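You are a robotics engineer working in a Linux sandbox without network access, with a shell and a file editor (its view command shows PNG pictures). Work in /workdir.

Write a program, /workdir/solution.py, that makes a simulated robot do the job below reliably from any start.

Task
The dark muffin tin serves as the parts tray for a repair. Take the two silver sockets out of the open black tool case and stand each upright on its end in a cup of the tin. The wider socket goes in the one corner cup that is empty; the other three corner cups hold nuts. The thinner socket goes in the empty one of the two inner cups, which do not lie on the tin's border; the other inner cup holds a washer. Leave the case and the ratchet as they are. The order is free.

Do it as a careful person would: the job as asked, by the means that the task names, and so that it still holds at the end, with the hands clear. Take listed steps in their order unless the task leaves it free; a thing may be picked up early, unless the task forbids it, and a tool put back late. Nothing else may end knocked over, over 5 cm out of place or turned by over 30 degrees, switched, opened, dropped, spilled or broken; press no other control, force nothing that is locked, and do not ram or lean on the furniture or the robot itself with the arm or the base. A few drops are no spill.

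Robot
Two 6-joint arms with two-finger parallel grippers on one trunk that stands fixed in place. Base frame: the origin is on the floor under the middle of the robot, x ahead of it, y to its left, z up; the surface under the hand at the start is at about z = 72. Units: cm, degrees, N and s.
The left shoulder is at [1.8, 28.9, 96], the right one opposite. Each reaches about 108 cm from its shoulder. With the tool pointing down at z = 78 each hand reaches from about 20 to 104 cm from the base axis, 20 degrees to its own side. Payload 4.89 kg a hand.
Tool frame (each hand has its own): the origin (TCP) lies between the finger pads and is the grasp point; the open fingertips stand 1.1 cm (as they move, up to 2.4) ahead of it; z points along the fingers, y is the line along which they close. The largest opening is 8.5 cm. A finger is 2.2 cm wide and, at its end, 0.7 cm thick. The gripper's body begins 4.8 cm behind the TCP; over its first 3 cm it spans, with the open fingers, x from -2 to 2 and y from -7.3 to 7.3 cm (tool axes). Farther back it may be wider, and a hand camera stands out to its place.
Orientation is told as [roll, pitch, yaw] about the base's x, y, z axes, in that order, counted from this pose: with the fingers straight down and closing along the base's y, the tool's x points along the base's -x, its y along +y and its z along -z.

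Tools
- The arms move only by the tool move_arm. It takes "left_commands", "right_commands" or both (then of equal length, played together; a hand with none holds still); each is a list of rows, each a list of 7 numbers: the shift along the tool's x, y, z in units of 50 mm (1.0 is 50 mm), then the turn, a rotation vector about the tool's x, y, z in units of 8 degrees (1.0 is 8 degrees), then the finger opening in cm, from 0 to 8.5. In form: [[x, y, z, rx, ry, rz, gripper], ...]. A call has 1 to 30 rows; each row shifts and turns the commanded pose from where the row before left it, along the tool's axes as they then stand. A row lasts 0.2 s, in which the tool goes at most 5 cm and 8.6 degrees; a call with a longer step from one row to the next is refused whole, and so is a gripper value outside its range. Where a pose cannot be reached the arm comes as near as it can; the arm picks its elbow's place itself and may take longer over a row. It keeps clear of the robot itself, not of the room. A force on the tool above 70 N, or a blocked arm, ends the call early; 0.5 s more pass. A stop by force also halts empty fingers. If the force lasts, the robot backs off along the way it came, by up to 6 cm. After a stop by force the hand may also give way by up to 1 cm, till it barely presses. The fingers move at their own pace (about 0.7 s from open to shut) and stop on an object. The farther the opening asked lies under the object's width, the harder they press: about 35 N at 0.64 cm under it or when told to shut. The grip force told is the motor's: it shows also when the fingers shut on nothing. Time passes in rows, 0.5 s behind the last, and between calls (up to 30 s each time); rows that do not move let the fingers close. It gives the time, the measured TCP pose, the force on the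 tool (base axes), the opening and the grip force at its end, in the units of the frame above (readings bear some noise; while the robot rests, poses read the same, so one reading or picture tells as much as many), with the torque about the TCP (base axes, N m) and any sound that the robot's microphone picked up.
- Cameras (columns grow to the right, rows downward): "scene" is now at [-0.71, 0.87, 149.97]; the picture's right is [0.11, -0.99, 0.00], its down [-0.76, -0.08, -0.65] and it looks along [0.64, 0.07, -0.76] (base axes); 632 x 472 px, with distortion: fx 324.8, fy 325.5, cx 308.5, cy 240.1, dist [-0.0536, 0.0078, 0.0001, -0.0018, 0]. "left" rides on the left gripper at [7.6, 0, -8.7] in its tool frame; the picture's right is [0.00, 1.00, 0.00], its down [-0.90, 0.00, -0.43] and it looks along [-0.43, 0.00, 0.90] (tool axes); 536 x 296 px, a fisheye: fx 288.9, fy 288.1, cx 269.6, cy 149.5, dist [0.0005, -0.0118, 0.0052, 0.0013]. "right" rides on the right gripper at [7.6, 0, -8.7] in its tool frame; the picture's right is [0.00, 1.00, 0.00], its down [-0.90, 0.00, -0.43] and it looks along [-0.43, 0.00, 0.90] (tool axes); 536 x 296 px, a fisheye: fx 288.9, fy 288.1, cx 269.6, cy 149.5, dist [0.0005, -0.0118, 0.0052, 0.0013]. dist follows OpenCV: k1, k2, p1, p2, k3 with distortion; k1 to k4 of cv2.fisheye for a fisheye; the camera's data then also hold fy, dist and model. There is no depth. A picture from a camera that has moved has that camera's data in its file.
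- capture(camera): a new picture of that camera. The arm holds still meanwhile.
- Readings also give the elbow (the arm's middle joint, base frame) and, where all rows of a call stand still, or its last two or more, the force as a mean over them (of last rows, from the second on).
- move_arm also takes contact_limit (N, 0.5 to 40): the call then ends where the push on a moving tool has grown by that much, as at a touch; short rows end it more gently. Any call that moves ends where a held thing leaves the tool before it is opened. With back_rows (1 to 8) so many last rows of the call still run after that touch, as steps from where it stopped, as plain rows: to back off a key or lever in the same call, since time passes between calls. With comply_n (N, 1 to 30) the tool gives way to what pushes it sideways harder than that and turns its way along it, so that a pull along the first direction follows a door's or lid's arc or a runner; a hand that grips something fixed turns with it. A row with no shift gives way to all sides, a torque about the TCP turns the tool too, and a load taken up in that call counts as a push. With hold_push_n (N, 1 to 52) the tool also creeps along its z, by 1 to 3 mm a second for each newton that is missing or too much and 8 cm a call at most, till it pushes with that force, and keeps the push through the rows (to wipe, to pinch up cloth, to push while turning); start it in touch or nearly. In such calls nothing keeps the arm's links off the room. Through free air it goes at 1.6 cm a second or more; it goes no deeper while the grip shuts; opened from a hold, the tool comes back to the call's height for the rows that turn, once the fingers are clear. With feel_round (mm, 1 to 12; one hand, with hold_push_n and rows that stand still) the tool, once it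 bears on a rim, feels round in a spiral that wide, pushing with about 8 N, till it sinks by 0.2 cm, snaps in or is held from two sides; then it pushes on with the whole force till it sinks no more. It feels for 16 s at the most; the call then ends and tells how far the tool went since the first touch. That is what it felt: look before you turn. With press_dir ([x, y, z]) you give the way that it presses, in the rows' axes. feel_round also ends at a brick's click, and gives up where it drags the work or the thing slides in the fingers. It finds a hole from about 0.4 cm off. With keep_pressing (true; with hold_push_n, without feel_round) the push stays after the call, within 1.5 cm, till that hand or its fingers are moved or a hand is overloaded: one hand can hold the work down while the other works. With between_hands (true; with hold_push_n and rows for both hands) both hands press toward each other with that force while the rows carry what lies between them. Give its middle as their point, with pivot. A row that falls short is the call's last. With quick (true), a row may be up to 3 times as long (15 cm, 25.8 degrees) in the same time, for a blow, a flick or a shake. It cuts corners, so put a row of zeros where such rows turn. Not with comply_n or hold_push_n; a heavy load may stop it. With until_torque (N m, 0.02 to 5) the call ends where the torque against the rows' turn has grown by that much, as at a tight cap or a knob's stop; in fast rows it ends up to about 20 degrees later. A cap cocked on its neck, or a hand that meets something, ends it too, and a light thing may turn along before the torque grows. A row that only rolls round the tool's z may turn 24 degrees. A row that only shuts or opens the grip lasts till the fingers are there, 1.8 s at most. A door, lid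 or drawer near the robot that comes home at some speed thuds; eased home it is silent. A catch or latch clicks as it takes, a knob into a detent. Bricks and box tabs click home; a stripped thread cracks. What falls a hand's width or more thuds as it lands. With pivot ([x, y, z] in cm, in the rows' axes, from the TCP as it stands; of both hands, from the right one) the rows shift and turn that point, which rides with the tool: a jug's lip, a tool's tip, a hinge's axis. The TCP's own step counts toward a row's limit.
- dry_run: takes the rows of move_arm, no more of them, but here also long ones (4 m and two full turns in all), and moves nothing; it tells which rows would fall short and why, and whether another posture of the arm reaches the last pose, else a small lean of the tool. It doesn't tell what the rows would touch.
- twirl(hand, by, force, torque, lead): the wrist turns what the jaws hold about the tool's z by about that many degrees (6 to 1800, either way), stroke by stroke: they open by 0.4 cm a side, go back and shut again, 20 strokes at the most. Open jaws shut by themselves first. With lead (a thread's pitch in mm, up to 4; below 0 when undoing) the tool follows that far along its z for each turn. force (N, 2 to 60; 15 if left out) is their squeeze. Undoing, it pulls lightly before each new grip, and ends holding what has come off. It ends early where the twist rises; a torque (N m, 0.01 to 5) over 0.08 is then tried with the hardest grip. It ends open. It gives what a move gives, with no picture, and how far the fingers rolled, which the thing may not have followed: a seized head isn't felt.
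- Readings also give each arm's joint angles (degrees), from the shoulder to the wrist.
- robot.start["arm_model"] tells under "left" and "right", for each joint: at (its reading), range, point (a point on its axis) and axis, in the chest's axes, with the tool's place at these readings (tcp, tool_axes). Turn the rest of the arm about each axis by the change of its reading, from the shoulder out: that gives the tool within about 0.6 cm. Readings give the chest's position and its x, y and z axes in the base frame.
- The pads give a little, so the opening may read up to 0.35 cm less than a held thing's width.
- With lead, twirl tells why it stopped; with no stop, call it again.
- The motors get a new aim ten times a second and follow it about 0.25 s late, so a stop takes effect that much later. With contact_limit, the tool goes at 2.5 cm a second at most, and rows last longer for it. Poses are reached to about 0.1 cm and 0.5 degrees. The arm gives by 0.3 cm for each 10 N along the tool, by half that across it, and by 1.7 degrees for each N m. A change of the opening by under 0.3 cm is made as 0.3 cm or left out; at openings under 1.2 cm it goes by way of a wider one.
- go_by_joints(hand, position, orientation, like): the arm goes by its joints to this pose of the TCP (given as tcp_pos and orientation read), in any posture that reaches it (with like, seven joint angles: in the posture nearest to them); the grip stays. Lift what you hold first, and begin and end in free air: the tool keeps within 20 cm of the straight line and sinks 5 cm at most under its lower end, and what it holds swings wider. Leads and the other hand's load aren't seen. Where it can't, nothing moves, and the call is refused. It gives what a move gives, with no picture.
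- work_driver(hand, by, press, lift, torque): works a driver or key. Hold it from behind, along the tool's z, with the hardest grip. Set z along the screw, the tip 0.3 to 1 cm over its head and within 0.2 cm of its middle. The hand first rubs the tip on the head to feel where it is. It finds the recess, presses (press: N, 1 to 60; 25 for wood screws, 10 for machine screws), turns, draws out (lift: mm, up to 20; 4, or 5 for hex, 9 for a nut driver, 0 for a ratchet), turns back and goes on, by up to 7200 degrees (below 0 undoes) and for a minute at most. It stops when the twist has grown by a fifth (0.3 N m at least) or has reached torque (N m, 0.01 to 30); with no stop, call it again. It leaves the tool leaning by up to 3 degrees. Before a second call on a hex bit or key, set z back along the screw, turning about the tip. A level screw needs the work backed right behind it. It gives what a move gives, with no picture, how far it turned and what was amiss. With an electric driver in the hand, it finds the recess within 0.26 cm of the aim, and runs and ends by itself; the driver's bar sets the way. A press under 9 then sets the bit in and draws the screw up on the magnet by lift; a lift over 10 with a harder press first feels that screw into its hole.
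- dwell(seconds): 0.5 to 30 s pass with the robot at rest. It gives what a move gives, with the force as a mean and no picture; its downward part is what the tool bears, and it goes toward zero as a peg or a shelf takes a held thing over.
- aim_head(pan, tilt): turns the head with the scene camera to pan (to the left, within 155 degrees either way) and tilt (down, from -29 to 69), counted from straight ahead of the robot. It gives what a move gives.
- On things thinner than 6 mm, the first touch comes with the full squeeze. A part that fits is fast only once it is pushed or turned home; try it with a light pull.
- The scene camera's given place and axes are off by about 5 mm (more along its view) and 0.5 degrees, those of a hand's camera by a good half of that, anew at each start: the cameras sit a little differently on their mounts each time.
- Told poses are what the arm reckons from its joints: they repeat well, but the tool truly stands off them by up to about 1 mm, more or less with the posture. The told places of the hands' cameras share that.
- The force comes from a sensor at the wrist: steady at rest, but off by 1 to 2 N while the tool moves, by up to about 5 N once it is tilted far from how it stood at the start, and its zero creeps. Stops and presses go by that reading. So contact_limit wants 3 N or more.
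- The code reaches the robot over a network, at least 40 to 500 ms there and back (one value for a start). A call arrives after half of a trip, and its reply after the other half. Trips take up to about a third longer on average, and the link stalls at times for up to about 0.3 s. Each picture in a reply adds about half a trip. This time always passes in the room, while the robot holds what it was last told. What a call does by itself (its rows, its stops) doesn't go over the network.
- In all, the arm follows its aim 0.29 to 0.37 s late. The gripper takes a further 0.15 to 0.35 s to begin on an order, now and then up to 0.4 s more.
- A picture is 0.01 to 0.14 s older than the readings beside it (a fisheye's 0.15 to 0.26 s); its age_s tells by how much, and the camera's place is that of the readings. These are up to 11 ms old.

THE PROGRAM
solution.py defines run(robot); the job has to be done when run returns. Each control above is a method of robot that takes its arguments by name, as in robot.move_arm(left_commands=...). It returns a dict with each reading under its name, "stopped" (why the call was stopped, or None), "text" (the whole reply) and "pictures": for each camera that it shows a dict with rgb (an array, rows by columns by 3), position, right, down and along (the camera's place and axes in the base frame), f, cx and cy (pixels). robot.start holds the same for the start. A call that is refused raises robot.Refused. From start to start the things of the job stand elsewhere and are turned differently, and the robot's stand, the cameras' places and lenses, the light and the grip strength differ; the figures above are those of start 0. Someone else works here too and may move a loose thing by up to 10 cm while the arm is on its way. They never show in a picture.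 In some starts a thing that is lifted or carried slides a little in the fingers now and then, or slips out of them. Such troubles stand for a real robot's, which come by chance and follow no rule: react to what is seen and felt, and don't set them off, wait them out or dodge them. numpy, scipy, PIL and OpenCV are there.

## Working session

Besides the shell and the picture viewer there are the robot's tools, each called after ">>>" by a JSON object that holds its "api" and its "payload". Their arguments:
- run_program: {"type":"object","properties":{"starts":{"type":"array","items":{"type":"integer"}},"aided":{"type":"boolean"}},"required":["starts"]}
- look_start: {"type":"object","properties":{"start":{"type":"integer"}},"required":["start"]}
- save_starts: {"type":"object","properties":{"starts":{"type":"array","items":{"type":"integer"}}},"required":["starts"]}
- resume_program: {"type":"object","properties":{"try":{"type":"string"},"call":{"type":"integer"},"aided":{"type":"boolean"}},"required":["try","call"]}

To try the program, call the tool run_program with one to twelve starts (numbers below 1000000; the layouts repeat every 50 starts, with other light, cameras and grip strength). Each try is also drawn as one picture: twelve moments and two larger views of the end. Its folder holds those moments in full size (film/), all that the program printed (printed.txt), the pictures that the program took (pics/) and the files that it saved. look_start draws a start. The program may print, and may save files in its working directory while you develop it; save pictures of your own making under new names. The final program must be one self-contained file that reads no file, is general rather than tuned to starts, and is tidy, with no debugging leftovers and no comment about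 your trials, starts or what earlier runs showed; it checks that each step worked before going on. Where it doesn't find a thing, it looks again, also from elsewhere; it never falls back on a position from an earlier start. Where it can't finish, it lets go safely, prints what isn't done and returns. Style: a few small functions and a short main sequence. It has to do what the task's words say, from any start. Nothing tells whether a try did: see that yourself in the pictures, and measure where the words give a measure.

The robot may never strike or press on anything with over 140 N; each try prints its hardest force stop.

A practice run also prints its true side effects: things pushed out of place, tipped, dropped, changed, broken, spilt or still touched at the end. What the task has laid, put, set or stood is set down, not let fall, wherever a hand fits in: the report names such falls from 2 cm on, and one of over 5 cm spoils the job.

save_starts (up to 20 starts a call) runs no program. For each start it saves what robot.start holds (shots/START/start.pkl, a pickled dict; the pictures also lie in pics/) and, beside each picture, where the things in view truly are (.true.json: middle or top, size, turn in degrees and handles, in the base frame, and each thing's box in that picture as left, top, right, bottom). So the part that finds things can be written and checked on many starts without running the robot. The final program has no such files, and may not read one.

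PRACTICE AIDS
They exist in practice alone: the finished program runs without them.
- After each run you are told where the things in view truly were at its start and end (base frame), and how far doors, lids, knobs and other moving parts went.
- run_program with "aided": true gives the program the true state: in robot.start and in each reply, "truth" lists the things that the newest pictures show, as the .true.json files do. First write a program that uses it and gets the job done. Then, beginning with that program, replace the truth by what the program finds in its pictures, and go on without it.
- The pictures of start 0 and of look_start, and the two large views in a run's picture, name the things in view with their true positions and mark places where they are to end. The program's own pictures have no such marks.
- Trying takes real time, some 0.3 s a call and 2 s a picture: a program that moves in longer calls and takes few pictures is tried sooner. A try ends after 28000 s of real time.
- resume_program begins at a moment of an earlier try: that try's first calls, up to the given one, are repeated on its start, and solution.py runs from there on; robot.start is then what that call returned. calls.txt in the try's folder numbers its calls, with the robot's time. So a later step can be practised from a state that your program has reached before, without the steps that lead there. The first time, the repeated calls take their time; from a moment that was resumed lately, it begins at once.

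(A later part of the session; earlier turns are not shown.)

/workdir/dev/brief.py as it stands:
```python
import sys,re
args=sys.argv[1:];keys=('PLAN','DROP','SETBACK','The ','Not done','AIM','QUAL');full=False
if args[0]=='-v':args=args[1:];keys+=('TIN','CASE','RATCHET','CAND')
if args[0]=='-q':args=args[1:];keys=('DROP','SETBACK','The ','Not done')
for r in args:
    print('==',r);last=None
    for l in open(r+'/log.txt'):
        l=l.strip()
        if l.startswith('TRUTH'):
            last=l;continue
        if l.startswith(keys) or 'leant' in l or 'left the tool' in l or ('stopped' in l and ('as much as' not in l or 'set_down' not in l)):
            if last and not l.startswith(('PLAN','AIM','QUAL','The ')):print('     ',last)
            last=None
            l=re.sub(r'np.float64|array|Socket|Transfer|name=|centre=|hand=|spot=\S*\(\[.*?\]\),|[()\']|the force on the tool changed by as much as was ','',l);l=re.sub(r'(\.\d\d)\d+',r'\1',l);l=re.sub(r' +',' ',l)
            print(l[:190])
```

>>> {"api": "run_program", "payload": {"starts": [68,69]}}

```text
start 68: the program ran to its end; ended at 219 s after 73 calls; force stops 0; side effects: none; picture: runs/014_start68/film.png
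truly, at the start (base frame, cm): socket middle [66.0, 11.9, 74.1], turned 178.0 degrees; muffin tin top [66.7, -12.0, 72.4], turned -90.0 degrees; socket middle [84.9, 11.4, 74.1], turned 178.0 degrees; muffin tin top [75.0, -20.0, 72.4], turned -90.0 degrees; tool case middle [79.3, 19.7, 74.2], turned 178.0 degrees; ratchet middle [79.3, 21.6, 74.4], turned 178.0 degrees; muffin tin middle [75.0, -24.0, 73.6], turned -90.0 degrees; washer middle [75.0, -28.0, 72.5], turned -90.0 degrees; nut middle [66.7, -36.0, 72.8], turned -90.0 degrees; nut middle [83.3, -36.0, 72.8], turned -90.0 degrees; tool case lid middle [78.8, 2.3, 88.3], turned to 100.0 degrees (shut 0.0, open 100.0); nut middle [83.3, -12.0, 72.8], turned -90.0 degrees; poker set box middle [105.0, -25.5, 81.6], turned -88.0 degrees; photo frames box middle [105.0, -25.5, 77.1], turned -92.0 degrees; shelf kit box middle [105.0, -25.5, 73.7], turned -89.0 degrees
truly, at the end (base frame, cm): socket middle [66.4, -11.9, 73.7], turned -76.0 degrees; muffin tin top [66.6, -12.0, 72.4], turned -90.0 degrees; socket middle [75.0, -20.0, 73.7], turned -33.0 degrees; muffin tin top [75.0, -20.0, 72.4], turned -90.0 degrees; tool case middle [79.3, 19.7, 74.2], turned 178.0 degrees; ratchet middle [79.3, 21.6, 74.4], turned 178.0 degrees
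truly, parts that move: tool case lid turns from 0 (shut) to 100 (open) degrees: 100 at the start, 100 to 100 on the way, 100 at the end; test page button slides from 0 (shut) to 2 (open) mm: -0 at the start, -0 to -0 on the way, -0 at the end
The wide socket stands in its cup.
The thin socket stands in its cup.

start 69: the program ran to its end; ended at 744 s after 234 calls; force stops 0; side effects: none; picture: runs/014_start69/film.png
truly, at the start (base frame, cm): socket middle [86.2, 28.1, 74.1], turned 24.0 degrees; muffin tin top [71.7, -12.0, 72.4], turned -90.0 degrees; socket middle [68.9, 20.2, 74.1], turned 24.0 degrees; muffin tin top [80.0, -20.0, 72.4], turned -90.0 degrees; tool case middle [77.7, 15.2, 74.2], turned 24.0 degrees; ratchet middle [78.5, 13.5, 74.4], turned 24.0 degrees; nut middle [71.7, -36.0, 72.8], turned -90.0 degrees; muffin tin middle [80.0, -24.0, 73.6], turned -90.0 degrees; washer middle [80.0, -28.0, 72.5], turned -90.0 degrees; nut middle [88.3, -12.0, 72.8], turned -90.0 degrees
truly, at the end (base frame, cm): socket middle [71.7, -11.9, 73.7], turned 59.0 degrees; muffin tin top [71.7, -12.0, 72.4], turned -90.0 degrees; socket middle [79.9, -20.1, 73.7], turned 107.0 degrees; muffin tin top [80.0, -20.0, 72.4], turned -90.0 degrees; tool case middle [77.7, 15.2, 74.2], turned 24.0 degrees; ratchet middle [78.5, 13.5, 74.4], turned 24.0 degrees; tool case lid middle [70.5, 31.1, 88.3], turned to 100.0 degrees (shut 0.0, open 100.0)
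truly, parts that move: tool case lid turns from 0 (shut) to 100 (open) degrees: 100 at the start, 100 to 100 on the way, 100 at the end; test page button slides from 0 (shut) to 2 (open) mm: -0 at the start, -0 to -0 on the way, -0 at the end; paper tray slides from 0 (shut) to 225 (open) mm: 0 at the start, 0 to 0 on the way, 0 at the end
Looking again: the thin socket is not in the fingers.
Looking again: the right hand did not arrive (stopped in row 5 (right hand): the held thing left the tool; the commanded pose is now the measured one).
Looking again: the thin socket is not where it should be.
Looking again: the thin socket is not where it should be.
Looking again: the thin socket is not where it should be.
The wide socket stands in its cup.
The thin socket stands in its cup.
```

View /workdir/runs/014_start69/film.png

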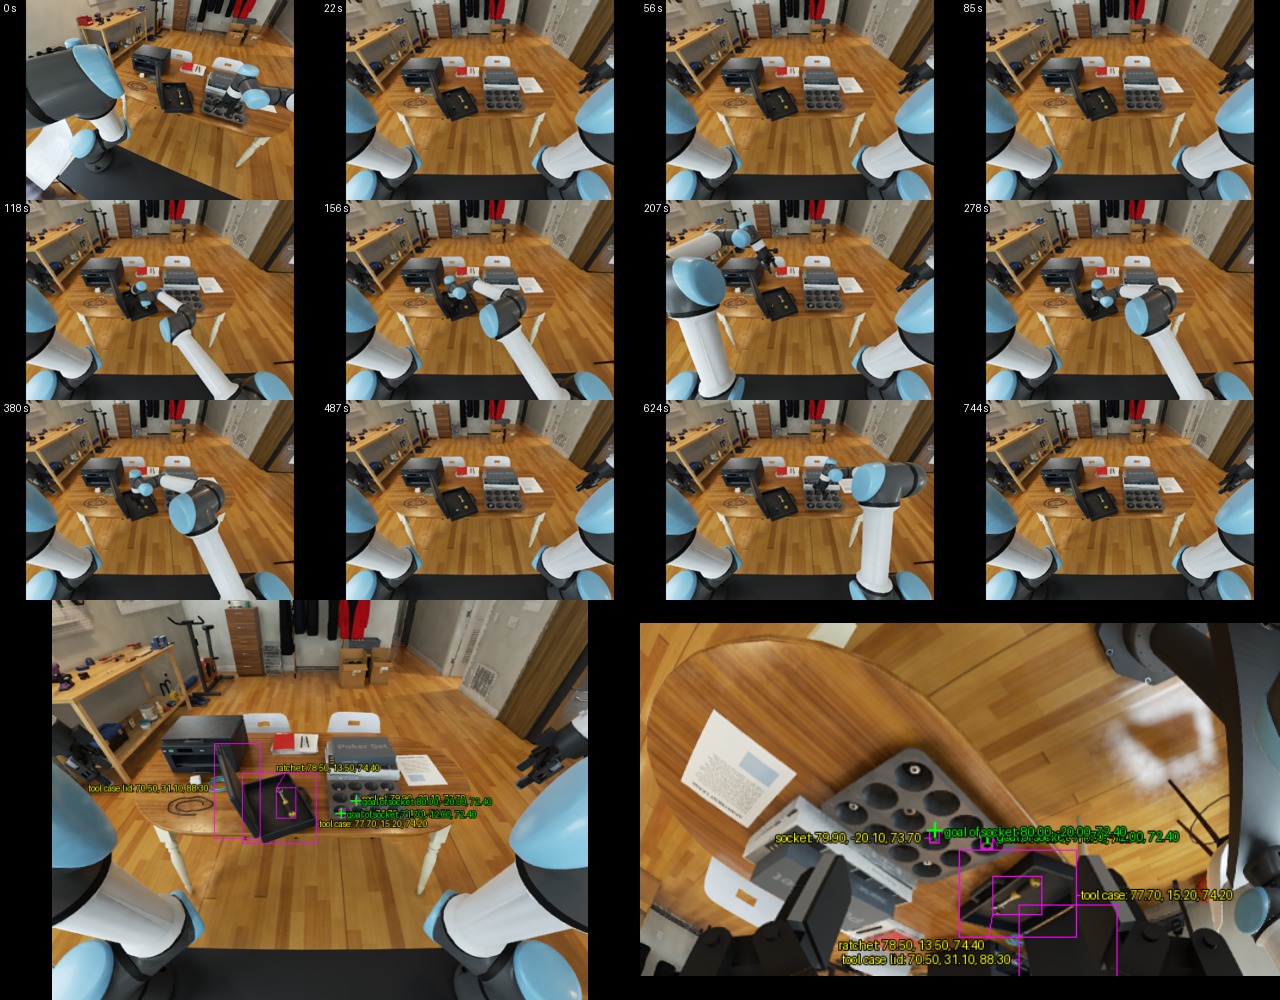

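```bash
cd /workdir && cat src/*.py dev/log.py > solution.py
```

```text
(no output)
```

>>> {"api": "run_program", "payload": {"starts": [69,70,71,75,76,79,80,83,84,87], "aided": true}}

```text
start 69: the program ran to its end; ended at 248 s after 88 calls; force stops 0; side effects: none; picture: runs/015_start69/film.png
truly, at the start (base frame, cm): socket middle [86.2, 28.1, 74.1], turned 24.0 degrees; muffin tin top [71.7, -12.0, 72.4], turned -90.0 degrees; socket middle [68.9, 20.2, 74.1], turned 24.0 degrees; muffin tin top [80.0, -20.0, 72.4], turned -90.0 degrees; tool case middle [77.7, 15.2, 74.2], turned 24.0 degrees; ratchet middle [78.5, 13.5, 74.4], turned 24.0 degrees; nut middle [71.7, -36.0, 72.8], turned -90.0 degrees; muffin tin middle [80.0, -24.0, 73.6], turned -90.0 degrees; washer middle [80.0, -28.0, 72.5], turned -90.0 degrees; nut middle [88.3, -12.0, 72.8], turned -90.0 degrees
truly, at the end (base frame, cm): socket middle [71.6, -12.0, 73.7], turned 71.0 degrees; muffin tin top [71.6, -12.0, 72.4], turned -90.0 degrees; socket middle [79.8, -20.0, 73.7], turned 25.0 degrees; muffin tin top [80.0, -20.0, 72.4], turned -90.0 degrees; tool case middle [77.7, 15.2, 74.2], turned 24.0 degrees; ratchet middle [78.5, 13.5, 74.4], turned 24.0 degrees; tool case lid middle [70.5, 31.1, 88.3], turned to 100.0 degrees (shut 0.0, open 100.0)
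truly, parts that move: tool case lid turns from 0 (shut) to 100 (open) degrees: 100 at the start, 100 to 100 on the way, 100 at the end; test page button slides from 0 (shut) to 2 (open) mm: -0 at the start, -0 to -0 on the way, -0 at the end; paper tray slides from 0 (shut) to 225 (open) mm: 0 at the start, 0 to 0 on the way, 0 at the end

start 70: the program ran to its end; ended at 212 s after 74 calls; force stops 0; side effects: none; picture: runs/015_start70/film.png
truly, at the start (base frame, cm): socket middle [82.5, 4.3, 74.1], turned -102.0 degrees; muffin tin top [61.7, -12.0, 72.4], turned -90.0 degrees; socket middle [86.5, 22.9, 74.1], turned -102.0 degrees; muffin tin top [70.0, -20.0, 72.4], turned -90.0 degrees; tool case middle [77.3, 18.8, 74.2], turned -102.0 degrees; ratchet middle [75.5, 19.2, 74.4], turned -102.0 degrees; nut middle [61.7, -36.0, 72.8], turned -90.0 degrees; muffin tin middle [70.0, -24.0, 73.6], turned -90.0 degrees; washer middle [70.0, -28.0, 72.5], turned -90.0 degrees; nut middle [78.3, -36.0, 72.8], turned -90.0 degrees; nut middle [78.3, -12.0, 72.8], turned -90.0 degrees; tool case lid middle [94.4, 15.1, 88.3], turned to 100.0 degrees (shut 0.0, open 100.0); printer cable middle [67.7, 59.3, 72.3]; charging cable middle [83.7, 48.7, 72.3]
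truly, at the end (base frame, cm): socket middle [61.8, -12.0, 73.7], turned -117.0 degrees; muffin tin top [61.8, -11.9, 72.4], turned -90.0 degrees; socket middle [69.9, -20.0, 73.7], turned -98.0 degrees; muffin tin top [70.1, -20.0, 72.4], turned -90.0 degrees; tool case middle [77.3, 18.8, 74.2], turned -102.0 degrees; ratchet middle [75.5, 19.2, 74.4], turned -102.0 degrees
truly, parts that move: tool case lid turns from 0 (shut) to 100 (open) degrees: 100 at the start, 100 to 100 on the way, 100 at the end; test page button slides from 0 (shut) to 2 (open) mm: -0 at the start, -0 to -0 on the way, -0 at the end; scanner lid turns from 0 (shut) to 80 (open) degrees: -0 at the start, -0 to -0 on the way, -0 at the end; paper tray slides from 0 (shut) to 225 (open) mm: 0 at the start, 0 to 0 on the way, 0 at the end

start 71: the program ran to its end; ended at 227 s after 84 calls; force stops 0; side effects: none; picture: runs/015_start71/film.png
truly, at the start (base frame, cm): socket middle [70.3, 0.9, 74.1], turned -163.0 degrees; muffin tin top [66.7, -17.0, 72.4], turned -90.0 degrees; socket middle [88.5, 6.5, 74.1], turned -163.0 degrees; muffin tin top [75.0, -25.0, 72.4], turned -90.0 degrees; tool case middle [80.5, 12.5, 74.2], turned -163.0 degrees; ratchet middle [79.9, 14.3, 74.4], turned -163.0 degrees; muffin tin middle [75.0, -29.0, 73.6], turned -90.0 degrees; nut middle [66.7, -41.0, 72.8], turned -90.0 degrees; washer middle [75.0, -33.0, 72.5], turned -90.0 degrees; tool case lid middle [85.5, -4.2, 88.3], turned to 100.0 degrees (shut 0.0, open 100.0); nut middle [83.3, -17.0, 72.8], turned -90.0 degrees; nut middle [83.3, -41.0, 72.8], turned -90.0 degrees
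truly, at the end (base frame, cm): socket middle [66.5, -17.0, 73.7], turned -32.0 degrees; muffin tin top [66.6, -17.0, 72.4], turned -90.0 degrees; socket middle [75.1, -24.8, 73.7], turned -162.0 degrees; muffin tin top [75.0, -25.0, 72.4], turned -90.0 degrees; tool case middle [80.5, 12.5, 74.2], turned -163.0 degrees; ratchet middle [79.9, 14.3, 74.4], turned -163.0 degrees
truly, parts that move: tool case lid turns from 0 (shut) to 100 (open) degrees: 100 at the start, 100 to 100 on the way, 100 at the end; test page button slides from 0 (shut) to 2 (open) mm: -0 at the start, -0 to -0 on the way, -0 at the end

start 75: the program ran to its end; ended at 377 s after 119 calls; force stops 0; side effects: none; picture: runs/015_start75/film.png
truly, at the start (base frame, cm): socket middle [89.0, 23.0, 74.1], turned 13.0 degrees; muffin tin top [61.7, -17.0, 72.4], turned -90.0 degrees; socket middle [70.6, 18.5, 74.1], turned 13.0 degrees; muffin tin top [70.0, -25.0, 72.4], turned -90.0 degrees; tool case middle [78.2, 12.0, 74.2], turned 13.0 degrees; ratchet middle [78.6, 10.2, 74.4], turned 13.0 degrees; tool case lid middle [74.2, 29.0, 88.3], turned to 100.0 degrees (shut 0.0, open 100.0); muffin tin middle [70.0, -29.0, 73.6], turned -90.0 degrees; washer middle [70.0, -33.0, 72.5], turned -90.0 degrees; nut middle [78.3, -17.0, 72.8], turned -90.0 degrees; nut middle [61.7, -41.0, 72.8], turned -90.0 degrees; nut middle [78.3, -41.0, 72.8], turned -90.0 degrees; charging cable middle [83.7, 43.7, 72.3]; printer cable middle [67.7, 54.3, 72.3]; poker set box middle [100.0, -30.5, 81.6], turned -88.0 degrees
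truly, at the end (base frame, cm): socket middle [62.0, -17.1, 73.7], turned 37.0 degrees; muffin tin top [61.9, -17.1, 72.4], turned -90.0 degrees; socket middle [70.0, -25.0, 73.7], turned 11.0 degrees; muffin tin top [70.2, -25.1, 72.4], turned -90.0 degrees; tool case middle [78.2, 12.0, 74.2], turned 13.0 degrees; ratchet middle [78.6, 10.2, 74.4], turned 13.0 degrees; tool case lid middle [74.2, 29.0, 88.3], turned to 100.0 degrees (shut 0.0, open 100.0)
truly, parts that move: tool case lid turns from 0 (shut) to 100 (open) degrees: 100 at the start, 100 to 100 on the way, 100 at the end; test page button slides from 0 (shut) to 2 (open) mm: -0 at the start, -0 to -0 on the way, -0 at the end; paper tray slides from 0 (shut) to 225 (open) mm: 0 at the start, 0 to 0 on the way, 0 at the end; scanner lid turns from 0 (shut) to 80 (open) degrees: -0 at the start, -0 to -0 on the way, -0 at the end

start 76: the program ran to its end; ended at 290 s after 102 calls; force stops 0; side effects: none; picture: runs/015_start76/film.png
truly, at the start (base frame, cm): socket middle [63.2, 3.8, 74.1], turned 172.0 degrees; muffin tin top [66.7, -22.0, 72.4], turned -90.0 degrees; socket middle [82.0, 1.1, 74.1], turned 172.0 degrees; muffin tin top [75.0, -30.0, 72.4], turned -90.0 degrees; tool case middle [77.3, 10.0, 74.2], turned 172.0 degrees; ratchet middle [77.6, 11.8, 74.4], turned 172.0 degrees; muffin tin middle [75.0, -34.0, 73.6], turned -90.0 degrees; nut middle [66.7, -46.0, 72.8], turned -90.0 degrees; tool case lid middle [74.8, -7.3, 88.3], turned to 100.0 degrees (shut 0.0, open 100.0); washer middle [75.0, -38.0, 72.5], turned -90.0 degrees; nut middle [83.3, -22.0, 72.8], turned -90.0 degrees; nut middle [83.3, -46.0, 72.8], turned -90.0 degrees
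truly, at the end (base frame, cm): socket middle [66.3, -22.0, 73.7], turned 163.0 degrees; muffin tin top [66.6, -22.0, 72.4], turned -90.0 degrees; socket middle [74.9, -29.9, 73.7], turned 142.0 degrees; muffin tin top [75.0, -30.0, 72.4], turned -90.0 degrees; tool case middle [77.3, 10.0, 74.2], turned 172.0 degrees; ratchet middle [77.6, 11.8, 74.4], turned 172.0 degrees
truly, parts that move: tool case lid turns from 0 (shut) to 100 (open) degrees: 100 at the start, 100 to 100 on the way, 100 at the end; test page button slides from 0 (shut) to 2 (open) mm: -0 at the start, -0 to -0 on the way, -0 at the end

start 79: the program ran to its end; ended at 248 s after 85 calls; force stops 0; side effects: none; picture: runs/015_start79/film.png
truly, at the start (base frame, cm): socket middle [73.2, 2.1, 74.1], turned -172.0 degrees; muffin tin top [71.7, -17.0, 72.4], turned -90.0 degrees; socket middle [92.1, 4.7, 74.1], turned -172.0 degrees; muffin tin top [80.0, -25.0, 72.4], turned -90.0 degrees; tool case middle [85.1, 11.9, 74.2], turned -172.0 degrees; ratchet middle [84.9, 13.8, 74.4], turned -172.0 degrees; nut middle [71.7, -41.0, 72.8], turned -90.0 degrees; washer middle [80.0, -33.0, 72.5], turned -90.0 degrees; muffin tin middle [80.0, -29.0, 73.6], turned -90.0 degrees; nut middle [88.3, -41.0, 72.8], turned -90.0 degrees; tool case lid middle [87.4, -5.4, 88.3], turned to 100.0 degrees (shut 0.0, open 100.0); poker set box middle [110.0, -30.5, 81.6], turned -88.0 degrees
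truly, at the end (base frame, cm): socket middle [71.5, -17.1, 73.7], turned -27.0 degrees; muffin tin top [71.6, -17.0, 72.4], turned -90.0 degrees; socket middle [79.9, -25.0, 73.7], turned 103.0 degrees; muffin tin top [80.0, -25.0, 72.4], turned -90.0 degrees; tool case middle [85.1, 11.9, 74.2], turned -172.0 degrees; ratchet middle [84.9, 13.8, 74.4], turned -172.0 degrees
truly, parts that move: tool case lid turns from 0 (shut) to 100 (open) degrees: 100 at the start, 100 to 100 on the way, 100 at the end; test page button slides from 0 (shut) to 2 (open) mm: -0 at the start, -0 to -0 on the way, -0 at the end

start 80: the program ran to its end; ended at 313 s after 105 calls; force stops 0; side effects: none; picture: runs/015_start80/film.png
truly, at the start (base frame, cm): muffin tin top [66.7, -22.0, 72.4], turned -90.0 degrees; muffin tin top [75.0, -30.0, 72.4], turned -90.0 degrees; tool case middle [78.8, 7.6, 74.2], turned 104.0 degrees; ratchet middle [80.6, 8.1, 74.4], turned 104.0 degrees; tool case lid middle [61.9, 3.3, 88.3], turned to 100.0 degrees (shut 0.0, open 100.0); nut middle [66.7, -46.0, 72.8], turned -90.0 degrees; muffin tin middle [75.0, -34.0, 73.6], turned -90.0 degrees; washer middle [75.0, -38.0, 72.5], turned -90.0 degrees; nut middle [83.3, -46.0, 72.8], turned -90.0 degrees; nut middle [83.3, -22.0, 72.8], turned -90.0 degrees
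truly, at the end (base frame, cm): socket middle [66.5, -22.2, 73.7], turned 114.0 degrees; muffin tin top [66.6, -22.1, 72.4], turned -90.0 degrees; socket middle [74.9, -30.1, 73.7], turned 104.0 degrees; muffin tin top [75.0, -30.0, 72.4], turned -90.0 degrees; tool case middle [78.8, 7.6, 74.2], turned 104.0 degrees; ratchet middle [80.6, 8.1, 74.4], turned 104.0 degrees
truly, parts that move: tool case lid turns from 0 (shut) to 100 (open) degrees: 100 at the start, 100 to 100 on the way, 100 at the end; test page button slides from 0 (shut) to 2 (open) mm: -0 at the start, -0 to -0 on the way, -0 at the end

start 83: the program ran to its end; ended at 715 s after 220 calls; force stops 0; side effects: none; picture: runs/015_start83/film.png
truly, at the start (base frame, cm): socket middle [87.2, 2.8, 74.1], turned -81.0 degrees; muffin tin top [66.7, -17.0, 72.4], turned -90.0 degrees; socket middle [84.2, 21.5, 74.1], turned -81.0 degrees; muffin tin top [75.0, -25.0, 72.4], turned -90.0 degrees; tool case middle [77.1, 14.4, 74.2], turned -81.0 degrees; ratchet middle [75.3, 14.0, 74.4], turned -81.0 degrees; muffin tin middle [75.0, -29.0, 73.6], turned -90.0 degrees; washer middle [75.0, -33.0, 72.5], turned -90.0 degrees; nut middle [66.7, -41.0, 72.8], turned -90.0 degrees; nut middle [83.3, -41.0, 72.8], turned -90.0 degrees; nut middle [83.3, -17.0, 72.8], turned -90.0 degrees; tool case lid middle [94.3, 17.2, 88.3], turned to 100.0 degrees (shut 0.0, open 100.0); poker set box middle [105.0, -30.5, 81.6], turned -88.0 degrees; printer cable middle [72.7, 54.3, 72.3]; photo frames box middle [105.0, -30.5, 77.1], turned -92.0 degrees; shelf kit box middle [105.0, -30.5, 73.7], turned -89.0 degrees
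truly, at the end (base frame, cm): socket middle [66.8, -17.1, 73.7], turned -82.0 degrees; muffin tin top [66.7, -17.1, 72.4], turned -90.0 degrees; socket middle [75.0, -25.0, 73.7], turned 9.0 degrees; muffin tin top [75.0, -25.1, 72.4], turned -90.0 degrees; tool case middle [77.1, 14.4, 74.2], turned -81.0 degrees; ratchet middle [75.3, 14.0, 74.4], turned -81.0 degrees
truly, parts that move: tool case lid turns from 0 (shut) to 100 (open) degrees: 100 at the start, 100 to 100 on the way, 100 at the end; test page button slides from 0 (shut) to 2 (open) mm: -0 at the start, -0 to -0 on the way, -0 at the end; paper tray slides from 0 (shut) to 225 (open) mm: 0 at the start, 0 to 0 on the way, 0 at the end; copy button slides from 0 (shut) to 2 (open) mm: -0 at the start, -0 to -0 on the way, -0 at the end; printer power button slides from 0 (shut) to 2 (open) mm: -0 at the start, -0 to -0 on the way, -0 at the end; scanner lid turns from 0 (shut) to 80 (open) degrees: -0 at the start, -0 to -0 on the way, -0 at the end

start 84: the program ran to its end; ended at 998 s after 301 calls; force stops 0; side effects: none; picture: runs/015_start84/film.png
truly, at the start (base frame, cm): socket middle [86.4, -3.8, 74.1], turned -93.0 degrees; muffin tin top [66.7, -22.0, 72.4], turned -90.0 degrees; socket middle [87.4, 15.2, 74.1], turned -93.0 degrees; muffin tin top [75.0, -30.0, 72.4], turned -90.0 degrees; tool case middle [79.0, 9.7, 74.2], turned -93.0 degrees; ratchet middle [77.1, 9.8, 74.4], turned -93.0 degrees; muffin tin middle [75.0, -34.0, 73.6], turned -90.0 degrees; washer middle [75.0, -38.0, 72.5], turned -90.0 degrees; nut middle [66.7, -46.0, 72.8], turned -90.0 degrees; nut middle [83.3, -22.0, 72.8], turned -90.0 degrees; nut middle [83.3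, -46.0, 72.8], turned -90.0 degrees; poker set box middle [105.0, -35.5, 81.6], turned -88.0 degrees; photo frames box middle [105.0, -35.5, 77.1], turned -92.0 degrees; shelf kit box middle [105.0, -35.5, 73.7], turned -89.0 degrees; tool case lid middle [96.4, 8.8, 88.3], turned to 100.0 degrees (shut 0.0, open 100.0)
truly, at the end (base frame, cm): socket middle [66.9, -22.1, 73.7], turned -150.0 degrees; muffin tin top [66.8, -22.1, 72.4], turned -90.0 degrees; socket middle [75.0, -30.1, 73.7], turned -107.0 degrees; muffin tin top [75.1, -30.1, 72.4], turned -90.0 degrees; tool case middle [79.0, 9.7, 74.2], turned -93.0 degrees; ratchet middle [77.1, 9.8, 74.4], turned -93.0 degrees
truly, parts that move: tool case lid turns from 0 (shut) to 100 (open) degrees: 100 at the start, 100 to 100 on the way, 100 at the end; test page button slides from 0 (shut) to 2 (open) mm: -0 at the start, -0 to -0 on the way, -0 at the end; paper tray slides from 0 (shut) to 225 (open) mm: 0 at the start, 0 to 0 on the way, 0 at the end; copy button slides from 0 (shut) to 2 (open) mm: -0 at the start, -0 to -0 on the way, -0 at the end; scanner lid turns from 0 (shut) to 80 (open) degrees: -0 at the start, -0 to -0 on the way, -0 at the end; printer power button slides from 0 (shut) to 2 (open) mm: -0 at the start, -0 to -0 on the way, -0 at the end

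start 87: the program ran to its end; ended at 2169 s after 669 calls; force stops 0; side effects: none; picture: runs/015_start87/film.png
truly, at the start (base frame, cm): muffin tin top [61.7, -12.0, 72.4], turned -90.0 degrees; muffin tin top [70.0, -20.0, 72.4], turned -90.0 degrees; tool case middle [76.8, 18.6, 74.2], turned 103.0 degrees; ratchet middle [78.6, 19.0, 74.4], turned 103.0 degrees; tool case lid middle [59.8, 14.7, 88.3], turned to 100.0 degrees (shut 0.0, open 100.0); nut middle [61.7, -36.0, 72.8], turned -90.0 degrees; muffin tin middle [70.0, -24.0, 73.6], turned -90.0 degrees; washer middle [70.0, -28.0, 72.5], turned -90.0 degrees; nut middle [78.3, -36.0, 72.8], turned -90.0 degrees; nut middle [78.3, -12.0, 72.8], turned -90.0 degrees; poker set box middle [100.0, -25.5, 81.6], turned -88.0 degrees
truly, at the end (base frame, cm): socket middle [61.7, -12.0, 73.7], turned -178.0 degrees; muffin tin top [61.7, -12.0, 72.4], turned -90.0 degrees; socket middle [75.7, 19.0, 74.1], turned 81.0 degrees; muffin tin top [70.0, -20.0, 72.4], turned -90.0 degrees; tool case middle [76.8, 18.6, 74.2], turned 103.0 degrees; ratchet middle [78.6, 19.0, 74.4], turned 103.0 degrees
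truly, parts that move: tool case lid turns from 0 (shut) to 100 (open) degrees: 100 at the start, 100 to 100 on the way, 100 at the end; test page button slides from 0 (shut) to 2 (open) mm: -0 at the start, -0 to -0 on the way, -0 at the end; scanner lid turns from 0 (shut) to 80 (open) degrees: -0 at the start, -0 to -0 on the way, -0 at the end; paper tray slides from 0 (shut) to 225 (open) mm: 0 at the start, 0 to 0.1 on the way, 0.1 at the end; copy button slides from 0 (shut) to 2 (open) mm: -0 at the start, -0 to -0 on the way, -0 at the end; printer power button slides from 0 (shut) to 2 (open) mm: -0 at the start, -0 to -0 on the way, -0 at the end
```

```bash
cd /workdir && sed -i "s/'CASE','RATCHET','CAND')/'CAND')/; s/keys=('PLAN','DROP',/keys=('PLAN','BORE','DROP',/; s/,'AIM','QUAL');full/);full/" dev/brief.py && python dev/brief.py -q runs/015_start{69,70,71,75,76,79,80} | grep -v "stands in" | cut -c1-150; python dev/brief.py runs/015_start87 | cut -c1-170 | uniq -c
```

```text
== runs/015_start69
== runs/015_start70
== runs/015_start71
== runs/015_start75
      TRUTH wide [62.0, -17.1, 73.7] 37.0 tilt 0
SETBACK the thin socket is not where it should be.
== runs/015_start76
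== runs/015_start79
== runs/015_start80
      TRUTH wide [68.6, 11.1, 74.1] 108.0 tilt 0
SETBACK the wide socket is not in the fingers.
      1 == runs/015_start87
      1 PLAN wide, [65.96, 29.42, 74.1 ], posture=upright, yaw=0 cost=14.09, left, width=2.5, pick=[ 66.61, 28.96, 76.09, 30. , -35. ], put=[71.19, 17.27, 76.09, 30. , 25. ] 5.2s
      1 PLAN wide, [70.43, 16.87, 74.1 ], posture=upright, yaw=0 cost=7.22, right, width=2.5, pick=[ 70.88, 16.55, 76.2 , 20. , -35. ], put=[ 61.7 , -12.24, 75.8 , 20. , -35. ] 4
      1       TRUTH wide [70.5, 17.0, 80.6] 168.0 tilt 0
      1 178.1 [move_on, travel] r 14 [71.95, -3.25, 84.86] [0.3, 23.4, -23.8] F [-0.3, -0.8, -1.6] gap 1.76 0.1 [stopped in row 6 right hand: the held thing left the tool; the co
      1       TRUTH thin [70.2, 11.5, 74.1] 101.0 tilt 0
      1 SETBACK the right hand did not arrive stopped in row 6 right hand: the held thing left the tool; the commanded pose is now the measured one.
      1 SETBACK the thin socket is not to be seen.
      1 PLAN wide, [69.89, 9.04, 74.1 ], posture=inverted, yaw=0 cost=22.53, left, width=2.5, pick=[70.39, 10.41, 75.35, 50. , 70. ], put=[ 68.31, 27.23, 75.51, -40. , -85. ] 4.4
      1       TRUTH wide [68.5, 25.6, 74.1] 5.0 tilt 90
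      1 BORE False 0.0s
      1 PLAN wide, [68.99, 25.6 , 74.05], posture=lying, yaw=274.0 cost=22.39, left, width=2.6, pick=[69.67, 25.65, 76.08, 20. , 4. ], put=[69.98, 22.05, 76.08, 20. , 40. ] 14.4s
      1       TRUTH wide [69.2, 21.3, 74.0] 40.0 tilt 90
      1 BORE False 0.0s
      1 PLAN wide, [69.53, 21.5 , 74.05], posture=lying, yaw=309.0 cost=15.23, right, width=2.5, pick=[ 70.41, 20.4 , 75.35, 50. , -51. ], put=[ 73.14, 7.29, 75.51, -40. , 115. ]
      1 SETBACK the wide socket is not where it should be.
      1 PLAN thin, [70.44, 11.41, 74.1 ], posture=upright, yaw=0 cost=2.14, right, width=1.72, pick=[ 70.9 , 11.33, 75.98, 20. , -10. ], put=[ 70.65, -20.44, 75.58, 20. , -10. ] 
      1       TRUTH thin [70.6, 11.3, 80.5] 100.0 tilt 0
      1 713.1 [move_on, travel] r 13 [73.61, -6.32, 84.35] [-0.1, 23.0, 9.7] F [0.2, -1.7, -0.9] gap 0.92 0.1 [stopped in row 7 right hand: the held thing left the tool; the comm
      1       TRUTH thin [79.2, 3.3, 73.6] 112.0 tilt 90
      1 SETBACK the right hand did not arrive stopped in row 7 right hand: the held thing left the tool; the commanded pose is now the measured one.
      1 BORE True 0.0s
      1 PLAN wide, [69.27, 21.5 , 74.05], posture=lying, yaw=309.0 cost=15.75, right, width=2.5, pick=[ 70.15, 20.41, 75.35, 50. , -51. ], put=[ 73.48, 7.16, 75.51, -40. , 115. ]
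      1 SETBACK the wide socket is not where it should be.
      1 BORE True 0.0s
      1 PLAN thin, [79.05, 3.5 , 73.66], posture=lying, yaw=22.0 cost=35.82, right, width=2.6, pick=[ 78.88, 3.92, 75.62, 10. , -68. ], put=[ 76.92, 5.15, 75.62, 10. , -30. ] 12.
      1 914.1 [pick_up, take, rise] r 9 [79.11, 3.91, 82.14] [0.0, 10.2, -71.8] F [-0.3, -1.0, -0.7] gap 1.84 0.0 [stopped in row 8 right hand: the held thing left the tool; the 
      1       TRUTH thin [80.4, 4.4, 73.6] 17.0 tilt 90
      1 SETBACK the thin socket is not in the fingers.
      1 BORE False 0.0s
      1 PLAN wide, [69.26, 21.6 , 74.05], posture=lying, yaw=310.0 cost=15.25, right, width=2.5, pick=[ 70.17, 20.52, 75.35, 50. , -50. ], put=[ 73.04, 7.32, 75.51, -40. , 115. ]
      1 SETBACK the wide socket is not where it should be.
      1 BORE True 0.0s
      1 PLAN thin, [80.38, 4.22, 73.66], posture=lying, yaw=107.0 cost=26.04, right, width=1.72, pick=[ 80.27, 4.55, 75.62, 10. , 107. ], put=[77.55, 5.3 , 75.62, 10. , 60. ] 14.
      1       TRUTH thin [77.4, 5.1, 73.6] -30.0 tilt 90
      1 BORE True 0.0s
      1 PLAN thin, [77.38, 5. , 73.66], posture=lying, yaw=56.0 cost=17.26, left, width=1.72, pick=[ 77.96, 5.85, 75.59, -30. , -124. ], put=[72.81, 10.4 , 75.13, 60. , 80. ] 11.
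      1       TRUTH thin [77.5, 4.9, 73.6] -32.0 tilt 90
      1 1128.2 [pick_up, take, rise] l 9 [78.16, 5.86, 82.1] [0.1, -30.0, -121.2] F [-0.2, -0.1, -0.2] gap 0.92 0.1 [stopped in row 9 left hand: the held thing left the tool; the
      1       TRUTH thin [79.6, 5.5, 73.6] 177.0 tilt 90
      1 SETBACK the thin socket is not in the fingers.
      1 BORE True 0.0s
      1 PLAN wide, [69.32, 21.6 , 74.05], posture=lying, yaw=309.0 cost=15.41, right, width=2.5, pick=[ 70.21, 20.5 , 75.35, 50. , -51. ], put=[ 73.38, 7.32, 75.51, -40. , 115. ]
      1 PLAN wide, [72.9 , 8.43, 74.1 ], posture=upright, yaw=0 cost=5.31, right, width=2.5, pick=[ 73.42, 8.24, 76.2 , 20. , -20. ], put=[ 61.82, -12.05, 75.8 , 20. , -20. ] 5.4
      1 1277.5 [pick_up, take, rise] r 9 [73.23, 8.45, 82.29] [0.3, 20.0, -20.0] F [-0.1, -2.2, -1.4] gap 1.84 0.0 [stopped in row 7 right hand: the held thing left the tool; the
      1       TRUTH wide [74.6, 14.4, 74.0] -65.0 tilt 90
      1 SETBACK the wide socket is not in the fingers.
      1 BORE False 0.0s
      1 PLAN thin, [79.66, 5.49, 73.66], posture=lying, yaw=86.0 cost=20.67, left, width=1.72, pick=[ 79.73, 6.52, 75.59, -30. , -94. ], put=[70.7 , 19.09, 75.13, 60. , 85. ] 13.
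      1       TRUTH thin [79.5, 5.6, 80.0] 171.0 tilt 91
      1 1369.9 [move_on, travel] l 30 [78.17, 11.56, 87.33] [-0.2, -13.0, -70.8] F [-0.1, 0.5, -1.3] gap 0.88 0.1 [stopped in row 7 left hand: the held thing left the tool; the c
      1       TRUTH thin [75.2, 6.4, 73.6] 69.0 tilt 90
      1 SETBACK the left hand did not arrive stopped in row 7 left hand: the held thing left the tool; the commanded pose is now the measured one.
      1 BORE False 0.0s
      1 PLAN wide, [74.65, 14.13, 74.05], posture=lying, yaw=24.0 cost=23.50, left, width=2.5, pick=[75.27, 14.41, 76.08, 20. , 24. ], put=[69.01, 26.19, 76.08, 20. , 30. ] 8.7s
      1       TRUTH wide [68.5, 25.9, 74.0] -60.0 tilt 90
      1 BORE True 0.0s
      1 PLAN wide, [68.34, 25.85, 74.05], posture=lying, yaw=29.0 cost=16.21, left, width=2.5, pick=[ 69.34, 26.4 , 75.56, -35. , -151. ], put=[71.74, 14.18, 75.25, 55. , 80. ] 1
      1 PLAN wide, [71.48, 12.45, 74.1 ], posture=upright, yaw=0 cost=5.51, right, width=2.5, pick=[ 71.99, 12.26, 76.2 , 20. , -20. ], put=[ 62.2 , -12.49, 75.8 , 20. , -20. ] 5
      1       TRUTH wide [61.7, -12.0, 73.7] -178.0 tilt 0
      1 BORE True 0.0s
      1 PLAN thin, [74.98, 6.44, 73.66], posture=lying, yaw=341.0 cost=22.56, left, width=2.6, pick=[75.05, 6.63, 75.7 , 30. , 71. ], put=[69.59, 21.59, 75.7 , 30. , 40. ] 13.5s
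      1       TRUTH thin [75.4, 6.3, 73.6] 69.0 tilt 90
      1 1598.7 [pick_up, take, rise] l 9 [75.29, 6.45, 81.8] [0.2, 30.1, 69.2] F [-1.4, 0.3, -0.7] gap 1.93 0.0 [stopped in row 7 left hand: the held thing left the tool; the com
      1       TRUTH thin [72.7, 6.7, 74.1] 98.0 tilt 180
      1 SETBACK the thin socket is not in the fingers.
      1 PLAN thin, [72.64, 6.69, 74.1 ], posture=inverted, yaw=0 cost=19.64, left, width=1.72, pick=[73.12, 8.48, 75.35, 50. , 75. ], put=[ 68.29, 27.07, 75.51, -40. , -85. ] 3.8
      1       TRUTH thin [68.5, 25.6, 73.6] 5.0 tilt 90
      1 BORE False 0.0s
      1 PLAN thin, [68.76, 25.72, 73.66], posture=lying, yaw=276.0 cost=18.92, left, width=2.6, pick=[69.44, 25.79, 75.69, 20. , 6. ], put=[69.95, 21.88, 75.69, 20. , 40. ] 14.0s
      1 1706.1 [pick_up, take, rise] l 9 [69.32, 25.47, 82.1] [0.2, 20.0, 6.0] F [-1.4, 1.0, -0.7] gap 1.72 0.1 [stopped in row 8 left hand: the held thing left the tool; the com
      1       TRUTH thin [71.0, 27.7, 73.6] -77.0 tilt 91
      1 SETBACK the thin socket is not in the fingers.
      1 BORE False 0.0s
      1 PLAN thin, [70.74, 27.53, 73.66], posture=lying, yaw=194.0 cost=22.94, left, width=2.6, pick=[ 70.43, 28.78, 75.62, 40. , 104. ], put=[69.92, 26.11, 75.62, 40. , 5. ] 15.
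      1       TRUTH thin [68.6, 26.0, 73.6] -176.0 tilt 90
      1 BORE True 0.0s
      1 PLAN thin, [68.71, 26.13, 73.66], posture=lying, yaw=93.0 cost=11.04, left, width=1.72, pick=[ 68.64, 27.38, 75.51, -40. , -87. ], put=[73.22, 10.25, 75.35, 50. , 75. ] 1
      1       TRUTH thin [68.9, 26.0, 80.2] -176.0 tilt 90
      1 1837.7 [move_on, travel] l 29 [72.49, 21.53, 88.07] [0.2, 9.4, -1.7] F [-1.2, 1.5, -0.5] gap 0.92 0.1 [heard: thud, stopped in row 15 left hand: the held thing left the t
      1       TRUTH thin [67.3, 31.7, 73.8] -110.0 tilt 93
      1 SETBACK the left hand did not arrive stopped in row 15 left hand: the held thing left the tool; the commanded pose is now the measured one.
      1       TRUTH thin [68.3, 30.2, 73.6] -76.0 tilt 90
      1 BORE False 0.0s
      1 PLAN thin, [68.12, 30.14, 73.66], posture=lying, yaw=195.0 cost=20.70, left, width=2.6, pick=[ 68.07, 30.33, 75.7 , 30. , 105. ], put=[68.54, 25.86, 75.7 , 30. , 5. ] 13.
      1       TRUTH thin [68.4, 25.9, 73.6] -176.0 tilt 90
      1 BORE True 0.0s
      1 PLAN thin, [68.54, 25.86, 73.66], posture=lying, yaw=94.0 cost=10.68, left, width=1.72, pick=[ 68.45, 27.11, 75.51, -40. , -86. ], put=[72.84, 10.09, 75.35, 50. , 75. ] 1
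      1       TRUTH thin [68.8, 25.9, 73.6] -176.0 tilt 90
      1 1959.2 [pick_up, take, rise] l 9 [68.62, 27.36, 79.69] [-0.2, -39.9, -85.1] F [-0.7, 1.6, 0.3] gap 0.96 0.1 [stopped in row 5 left hand: the held thing left the tool; the
      1       TRUTH thin [70.6, 26.6, 73.6] -176.0 tilt 90
      1 SETBACK the thin socket is not in the fingers.
      1 BORE True 0.0s
      1 PLAN thin, [70.69, 26.79, 73.66], posture=lying, yaw=96.0 cost=10.54, left, width=1.72, pick=[ 70.56, 28.03, 75.51, -40. , -84. ], put=[72.98, 10.2 , 75.35, 50. , 75. ] 1
      1       TRUTH thin [70.9, 26.6, 80.1] -175.0 tilt 90
      1 2038.5 [move_on, travel] l 29 [73.13, 30.42, 91.29] [0.3, -24.2, -62.5] F [-0.4, 1.2, -0.6] gap 0.96 0.2 [heard: thud, stopped in row 5 left hand: the held thing left the
      1       TRUTH thin [70.9, 32.1, 73.6] -14.0 tilt 90
      1 SETBACK the left hand did not arrive stopped in row 5 left hand: the held thing left the tool; the commanded pose is now the measured one.
      1 BORE True 0.0s
      1 PLAN thin, [70.91, 31.94, 73.66], posture=lying, yaw=257.0 cost=29.48, left, width=1.72, pick=[70.89, 31.82, 75.69, 20. , 77. ], put=[ 75.34, 32.05, 75.69, 20. , 115. ] 1
      1       TRUTH thin [75.1, 32.5, 73.6] 27.0 tilt 91
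      1 BORE True 0.0s
      1 PLAN thin, [75.44, 32.47, 73.66], posture=lying, yaw=296.0 cost=14.20, left, width=1.72, pick=[ 75.95, 31.44, 75.56, -35. , 116. ], put=[71.81, 14.7 , 75.25, 55. , 80. ] 
      1       TRUTH thin [74.9, 32.5, 80.3] 25.0 tilt 90
      1 2162.9 [move_on, travel] l 18 [75.83, 24.18, 88.16] [-0.1, 18.3, 95.7] F [0.0, 0.7, 0.0] gap 0.92 0.0 [stopped in row 9 left hand: the held thing left the tool; the comma
      1       TRUTH thin [75.7, 19.0, 74.1] 81.0 tilt 180
      1 SETBACK the left hand did not arrive stopped in row 9 left hand: the held thing left the tool; the commanded pose is now the measured one.
      1 The wide socket stands in its cup.
      1 Not done: the thin socket does not stand in its cup.
```

```bash
cd /workdir && cat dev/deep.py; for r in runs/011_*; do echo $r; grep -v "^ " $r/log.txt | cut -c1-120 | head -24; done; sed -n '/^PLAN.*70.43, 16.87/,/^SETBACK/p' runs/015_start87/log.txt | cut -c1-220
```

```text
def run(robot):
    robot = Logged(robot); job = Job(robot); job.park(); robot.capture('scene')
    for h in SIDES: robot.capture(h)
    T = robot.truth; b = job.bench
    b.case = np.array([*T['tool case']['centre'][:2], T['tool case']['yaw']]); b.case[:2] = to_base(b.case, [0, 2.13, 0])[:2]
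    b.tin = np.array([*T['muffin tin']['centre'][:2], T['muffin tin']['yaw']]); b.ratchet = np.array([*to_base(b.case, [0, -4, 0])[:2], b.case[2]])
    for k in range(9):
        names = [n for n in RADIUS if n in T and T[n]['tilt'] < 10]
        if not names: break
        n = names[0]; c = np.array(T[n]['centre']); w = 2 * RADIUS[n]; obs = b.obstacles()
        pitch = np.arange(-15., 30, 5); spot = (tip_depth(pitch) + 0.25 - 1.3)[:, None] * downward(pitch)
        best = []
        for h in SIDES:
            costs, poses = approaches(h, spot, pitch, c, YAWS, w + SLACK, obs); costs = costs + (pitch[:, None, None] / 15) ** 2
            best.append((costs.min(), h, poses.reshape(-1, 5)[costs.argmin()]))
        _, h, pick = min(best, key=first); hand = job.hands[h]; job.park(but=h)
        hand.opening = w + SLACK; hand.travel(raised(pick, HOVER), obs); hand.take(pick, w); robot.capture(h)
        if not hand.holds(): hand.rise(pick); robot.capture(h); robot.capture('scene'); print('DROP missed'); continue
        d0 = T[n]['centre'] - hand.pose[:3]
        hand.rise(pick); robot.capture(h)
        print('DROP lift', n, pick[3], hand.holds(), T[n]['centre'] - hand.pose[:3] - d0, T[n]['tilt'])
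        if hand.holds(): hand.set_down(pick)
        robot.capture(h); robot.capture('scene')
runs/011_start22
DROP missed
DROP lift wide -5.0 True [-0.03  0.08  0.  ] 0
DROP lift wide -5.0 True [-0.04  0.04 -0.05] 0
DROP lift wide -5.0 False [ 0.27 -1.7  -6.53] 0
DROP lift wide -5.0 False [ 3.04 -0.08 -6.56] 90
DROP lift thin -5.0 True [-0.02 -0.01 -0.02] 0
DROP lift thin -5.0 True [-0.01  0.04 -0.05] 0
DROP lift thin -5.0 True [-0.09 -0.01  0.04] 0
DROP lift thin -5.0 True [0.06 0.   0.  ] 0
runs/011_start3
DROP lift wide -15.0 True [ 0.1  -0.08 -0.02] 1
DROP lift wide -15.0 True [0.   0.06 0.03] 1
DROP lift wide -15.0 False [ 2.64  1.02 -6.51] 0
DROP lift wide -15.0 False [-0.02  0.03 -6.46] 0
DROP lift wide -15.0 True [-0.01 -0.09 -1.8 ] 0
DROP lift wide -15.0 True [-0.01  0.   -0.06] 0
DROP lift wide -15.0 False [-5.31 -0.81 -6.53] 90
DROP lift thin -5.0 True [-0.03 -0.05 -0.01] 1
DROP lift thin -5.0 False [ 0.    0.04 -6.59] 0
runs/011_start7
DROP lift wide -15.0 False [ 0.02  0.02 -6.46] 0
DROP lift wide -15.0 True [-0.05 -0.01 -0.04] 1
DROP lift wide -15.0 True [ 0.02 -0.03 -0.03] 0
DROP lift wide -15.0 True [-0.07 -0.03 -0.04] 1
DROP lift wide -15.0 False [ 0.05 -0.26 -6.44] 0
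DROP lift wide -15.0 True [0.03 0.   0.02] 0
DROP lift wide -15.0 True [ 0.06 -0.03  0.  ] 0
DROP lift wide -15.0 True [ 0.   -0.01 -0.03] 1
DROP lift wide -15.0 True [0.01 0.01 0.01] 0
PLAN Socket(name='wide', centre=array([70.43, 16.87, 74.1 ]), posture='upright', yaw=0) Transfer(cost=np.float64(7.22308826168604), hand='right', width=2.5, spot=array([-0.21,  0.  ,  2.16]), pick=array([ 70.88,  16.55, 
    159.1 ['look_past', 'park', 'travel'] l 17 [48.05, 54.9, 114.17] [0.1, -19.7, -55.0] F [-0.2, 0.2, -1.0] gap 2.88 0.0 
    166.0 ['pick_up', 'look_past', 'travel'] r 25 [71.61, 10.96, 83.96] [-0.2, 14.6, -33.9] F [0.2, -1.4, -0.7] gap 3.96 0.1 
    cap 17 right moveon-pickup-lookpast
CAND [Socket(name='wide', centre=array([70.43, 17.01, 74.1 ]), posture='upright', yaw=0)] 0.2s
    167.8 ['move_on', 'pick_up', 'travel'] r 4 [70.86, 16.73, 82.73] [0.1, 20.2, -35.2] F [0.1, -0.6, -0.5] gap 3.96 0.1 
    171.9 ['move_on', 'pick_up', 'take'] r 16 [70.89, 16.71, 76.2] [0.1, 20.2, -35.2] F [0.0, -1.2, -0.8] gap 3.96 0.1 
    173.2 ['pick_up', 'take', 'grip'] r 1 [70.88, 16.71, 76.22] [0.1, 20.2, -35.2] F [0.4, -1.2, -0.4] gap 2.32 21.8 
    175.7 ['pick_up', 'take', 'rise'] r 9 [70.89, 16.69, 82.69] [-0.1, 19.9, -34.9] F [0.0, -1.2, -1.5] gap 2.32 22.2 
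      TRUTH wide [70.5, 17.0, 80.6] 168.0 tilt 0
    178.1 ['move_on', 'travel'] r 14 [71.95, -3.25, 84.86] [0.3, 23.4, -23.8] F [-0.3, -0.8, -1.6] gap 1.76 0.1 ['stopped in row 6 (right hand): the held thing left the tool; the commanded pose is now the measured one']
      TRUTH wide [69.9, 9.1, 74.1] -179.0 tilt 180
      TRUTH thin [70.2, 11.5, 74.1] 101.0 tilt 0
SETBACK the right hand did not arrive (stopped in row 6 (right hand): the held thing left the tool; the commanded pose is now the measured one).
```

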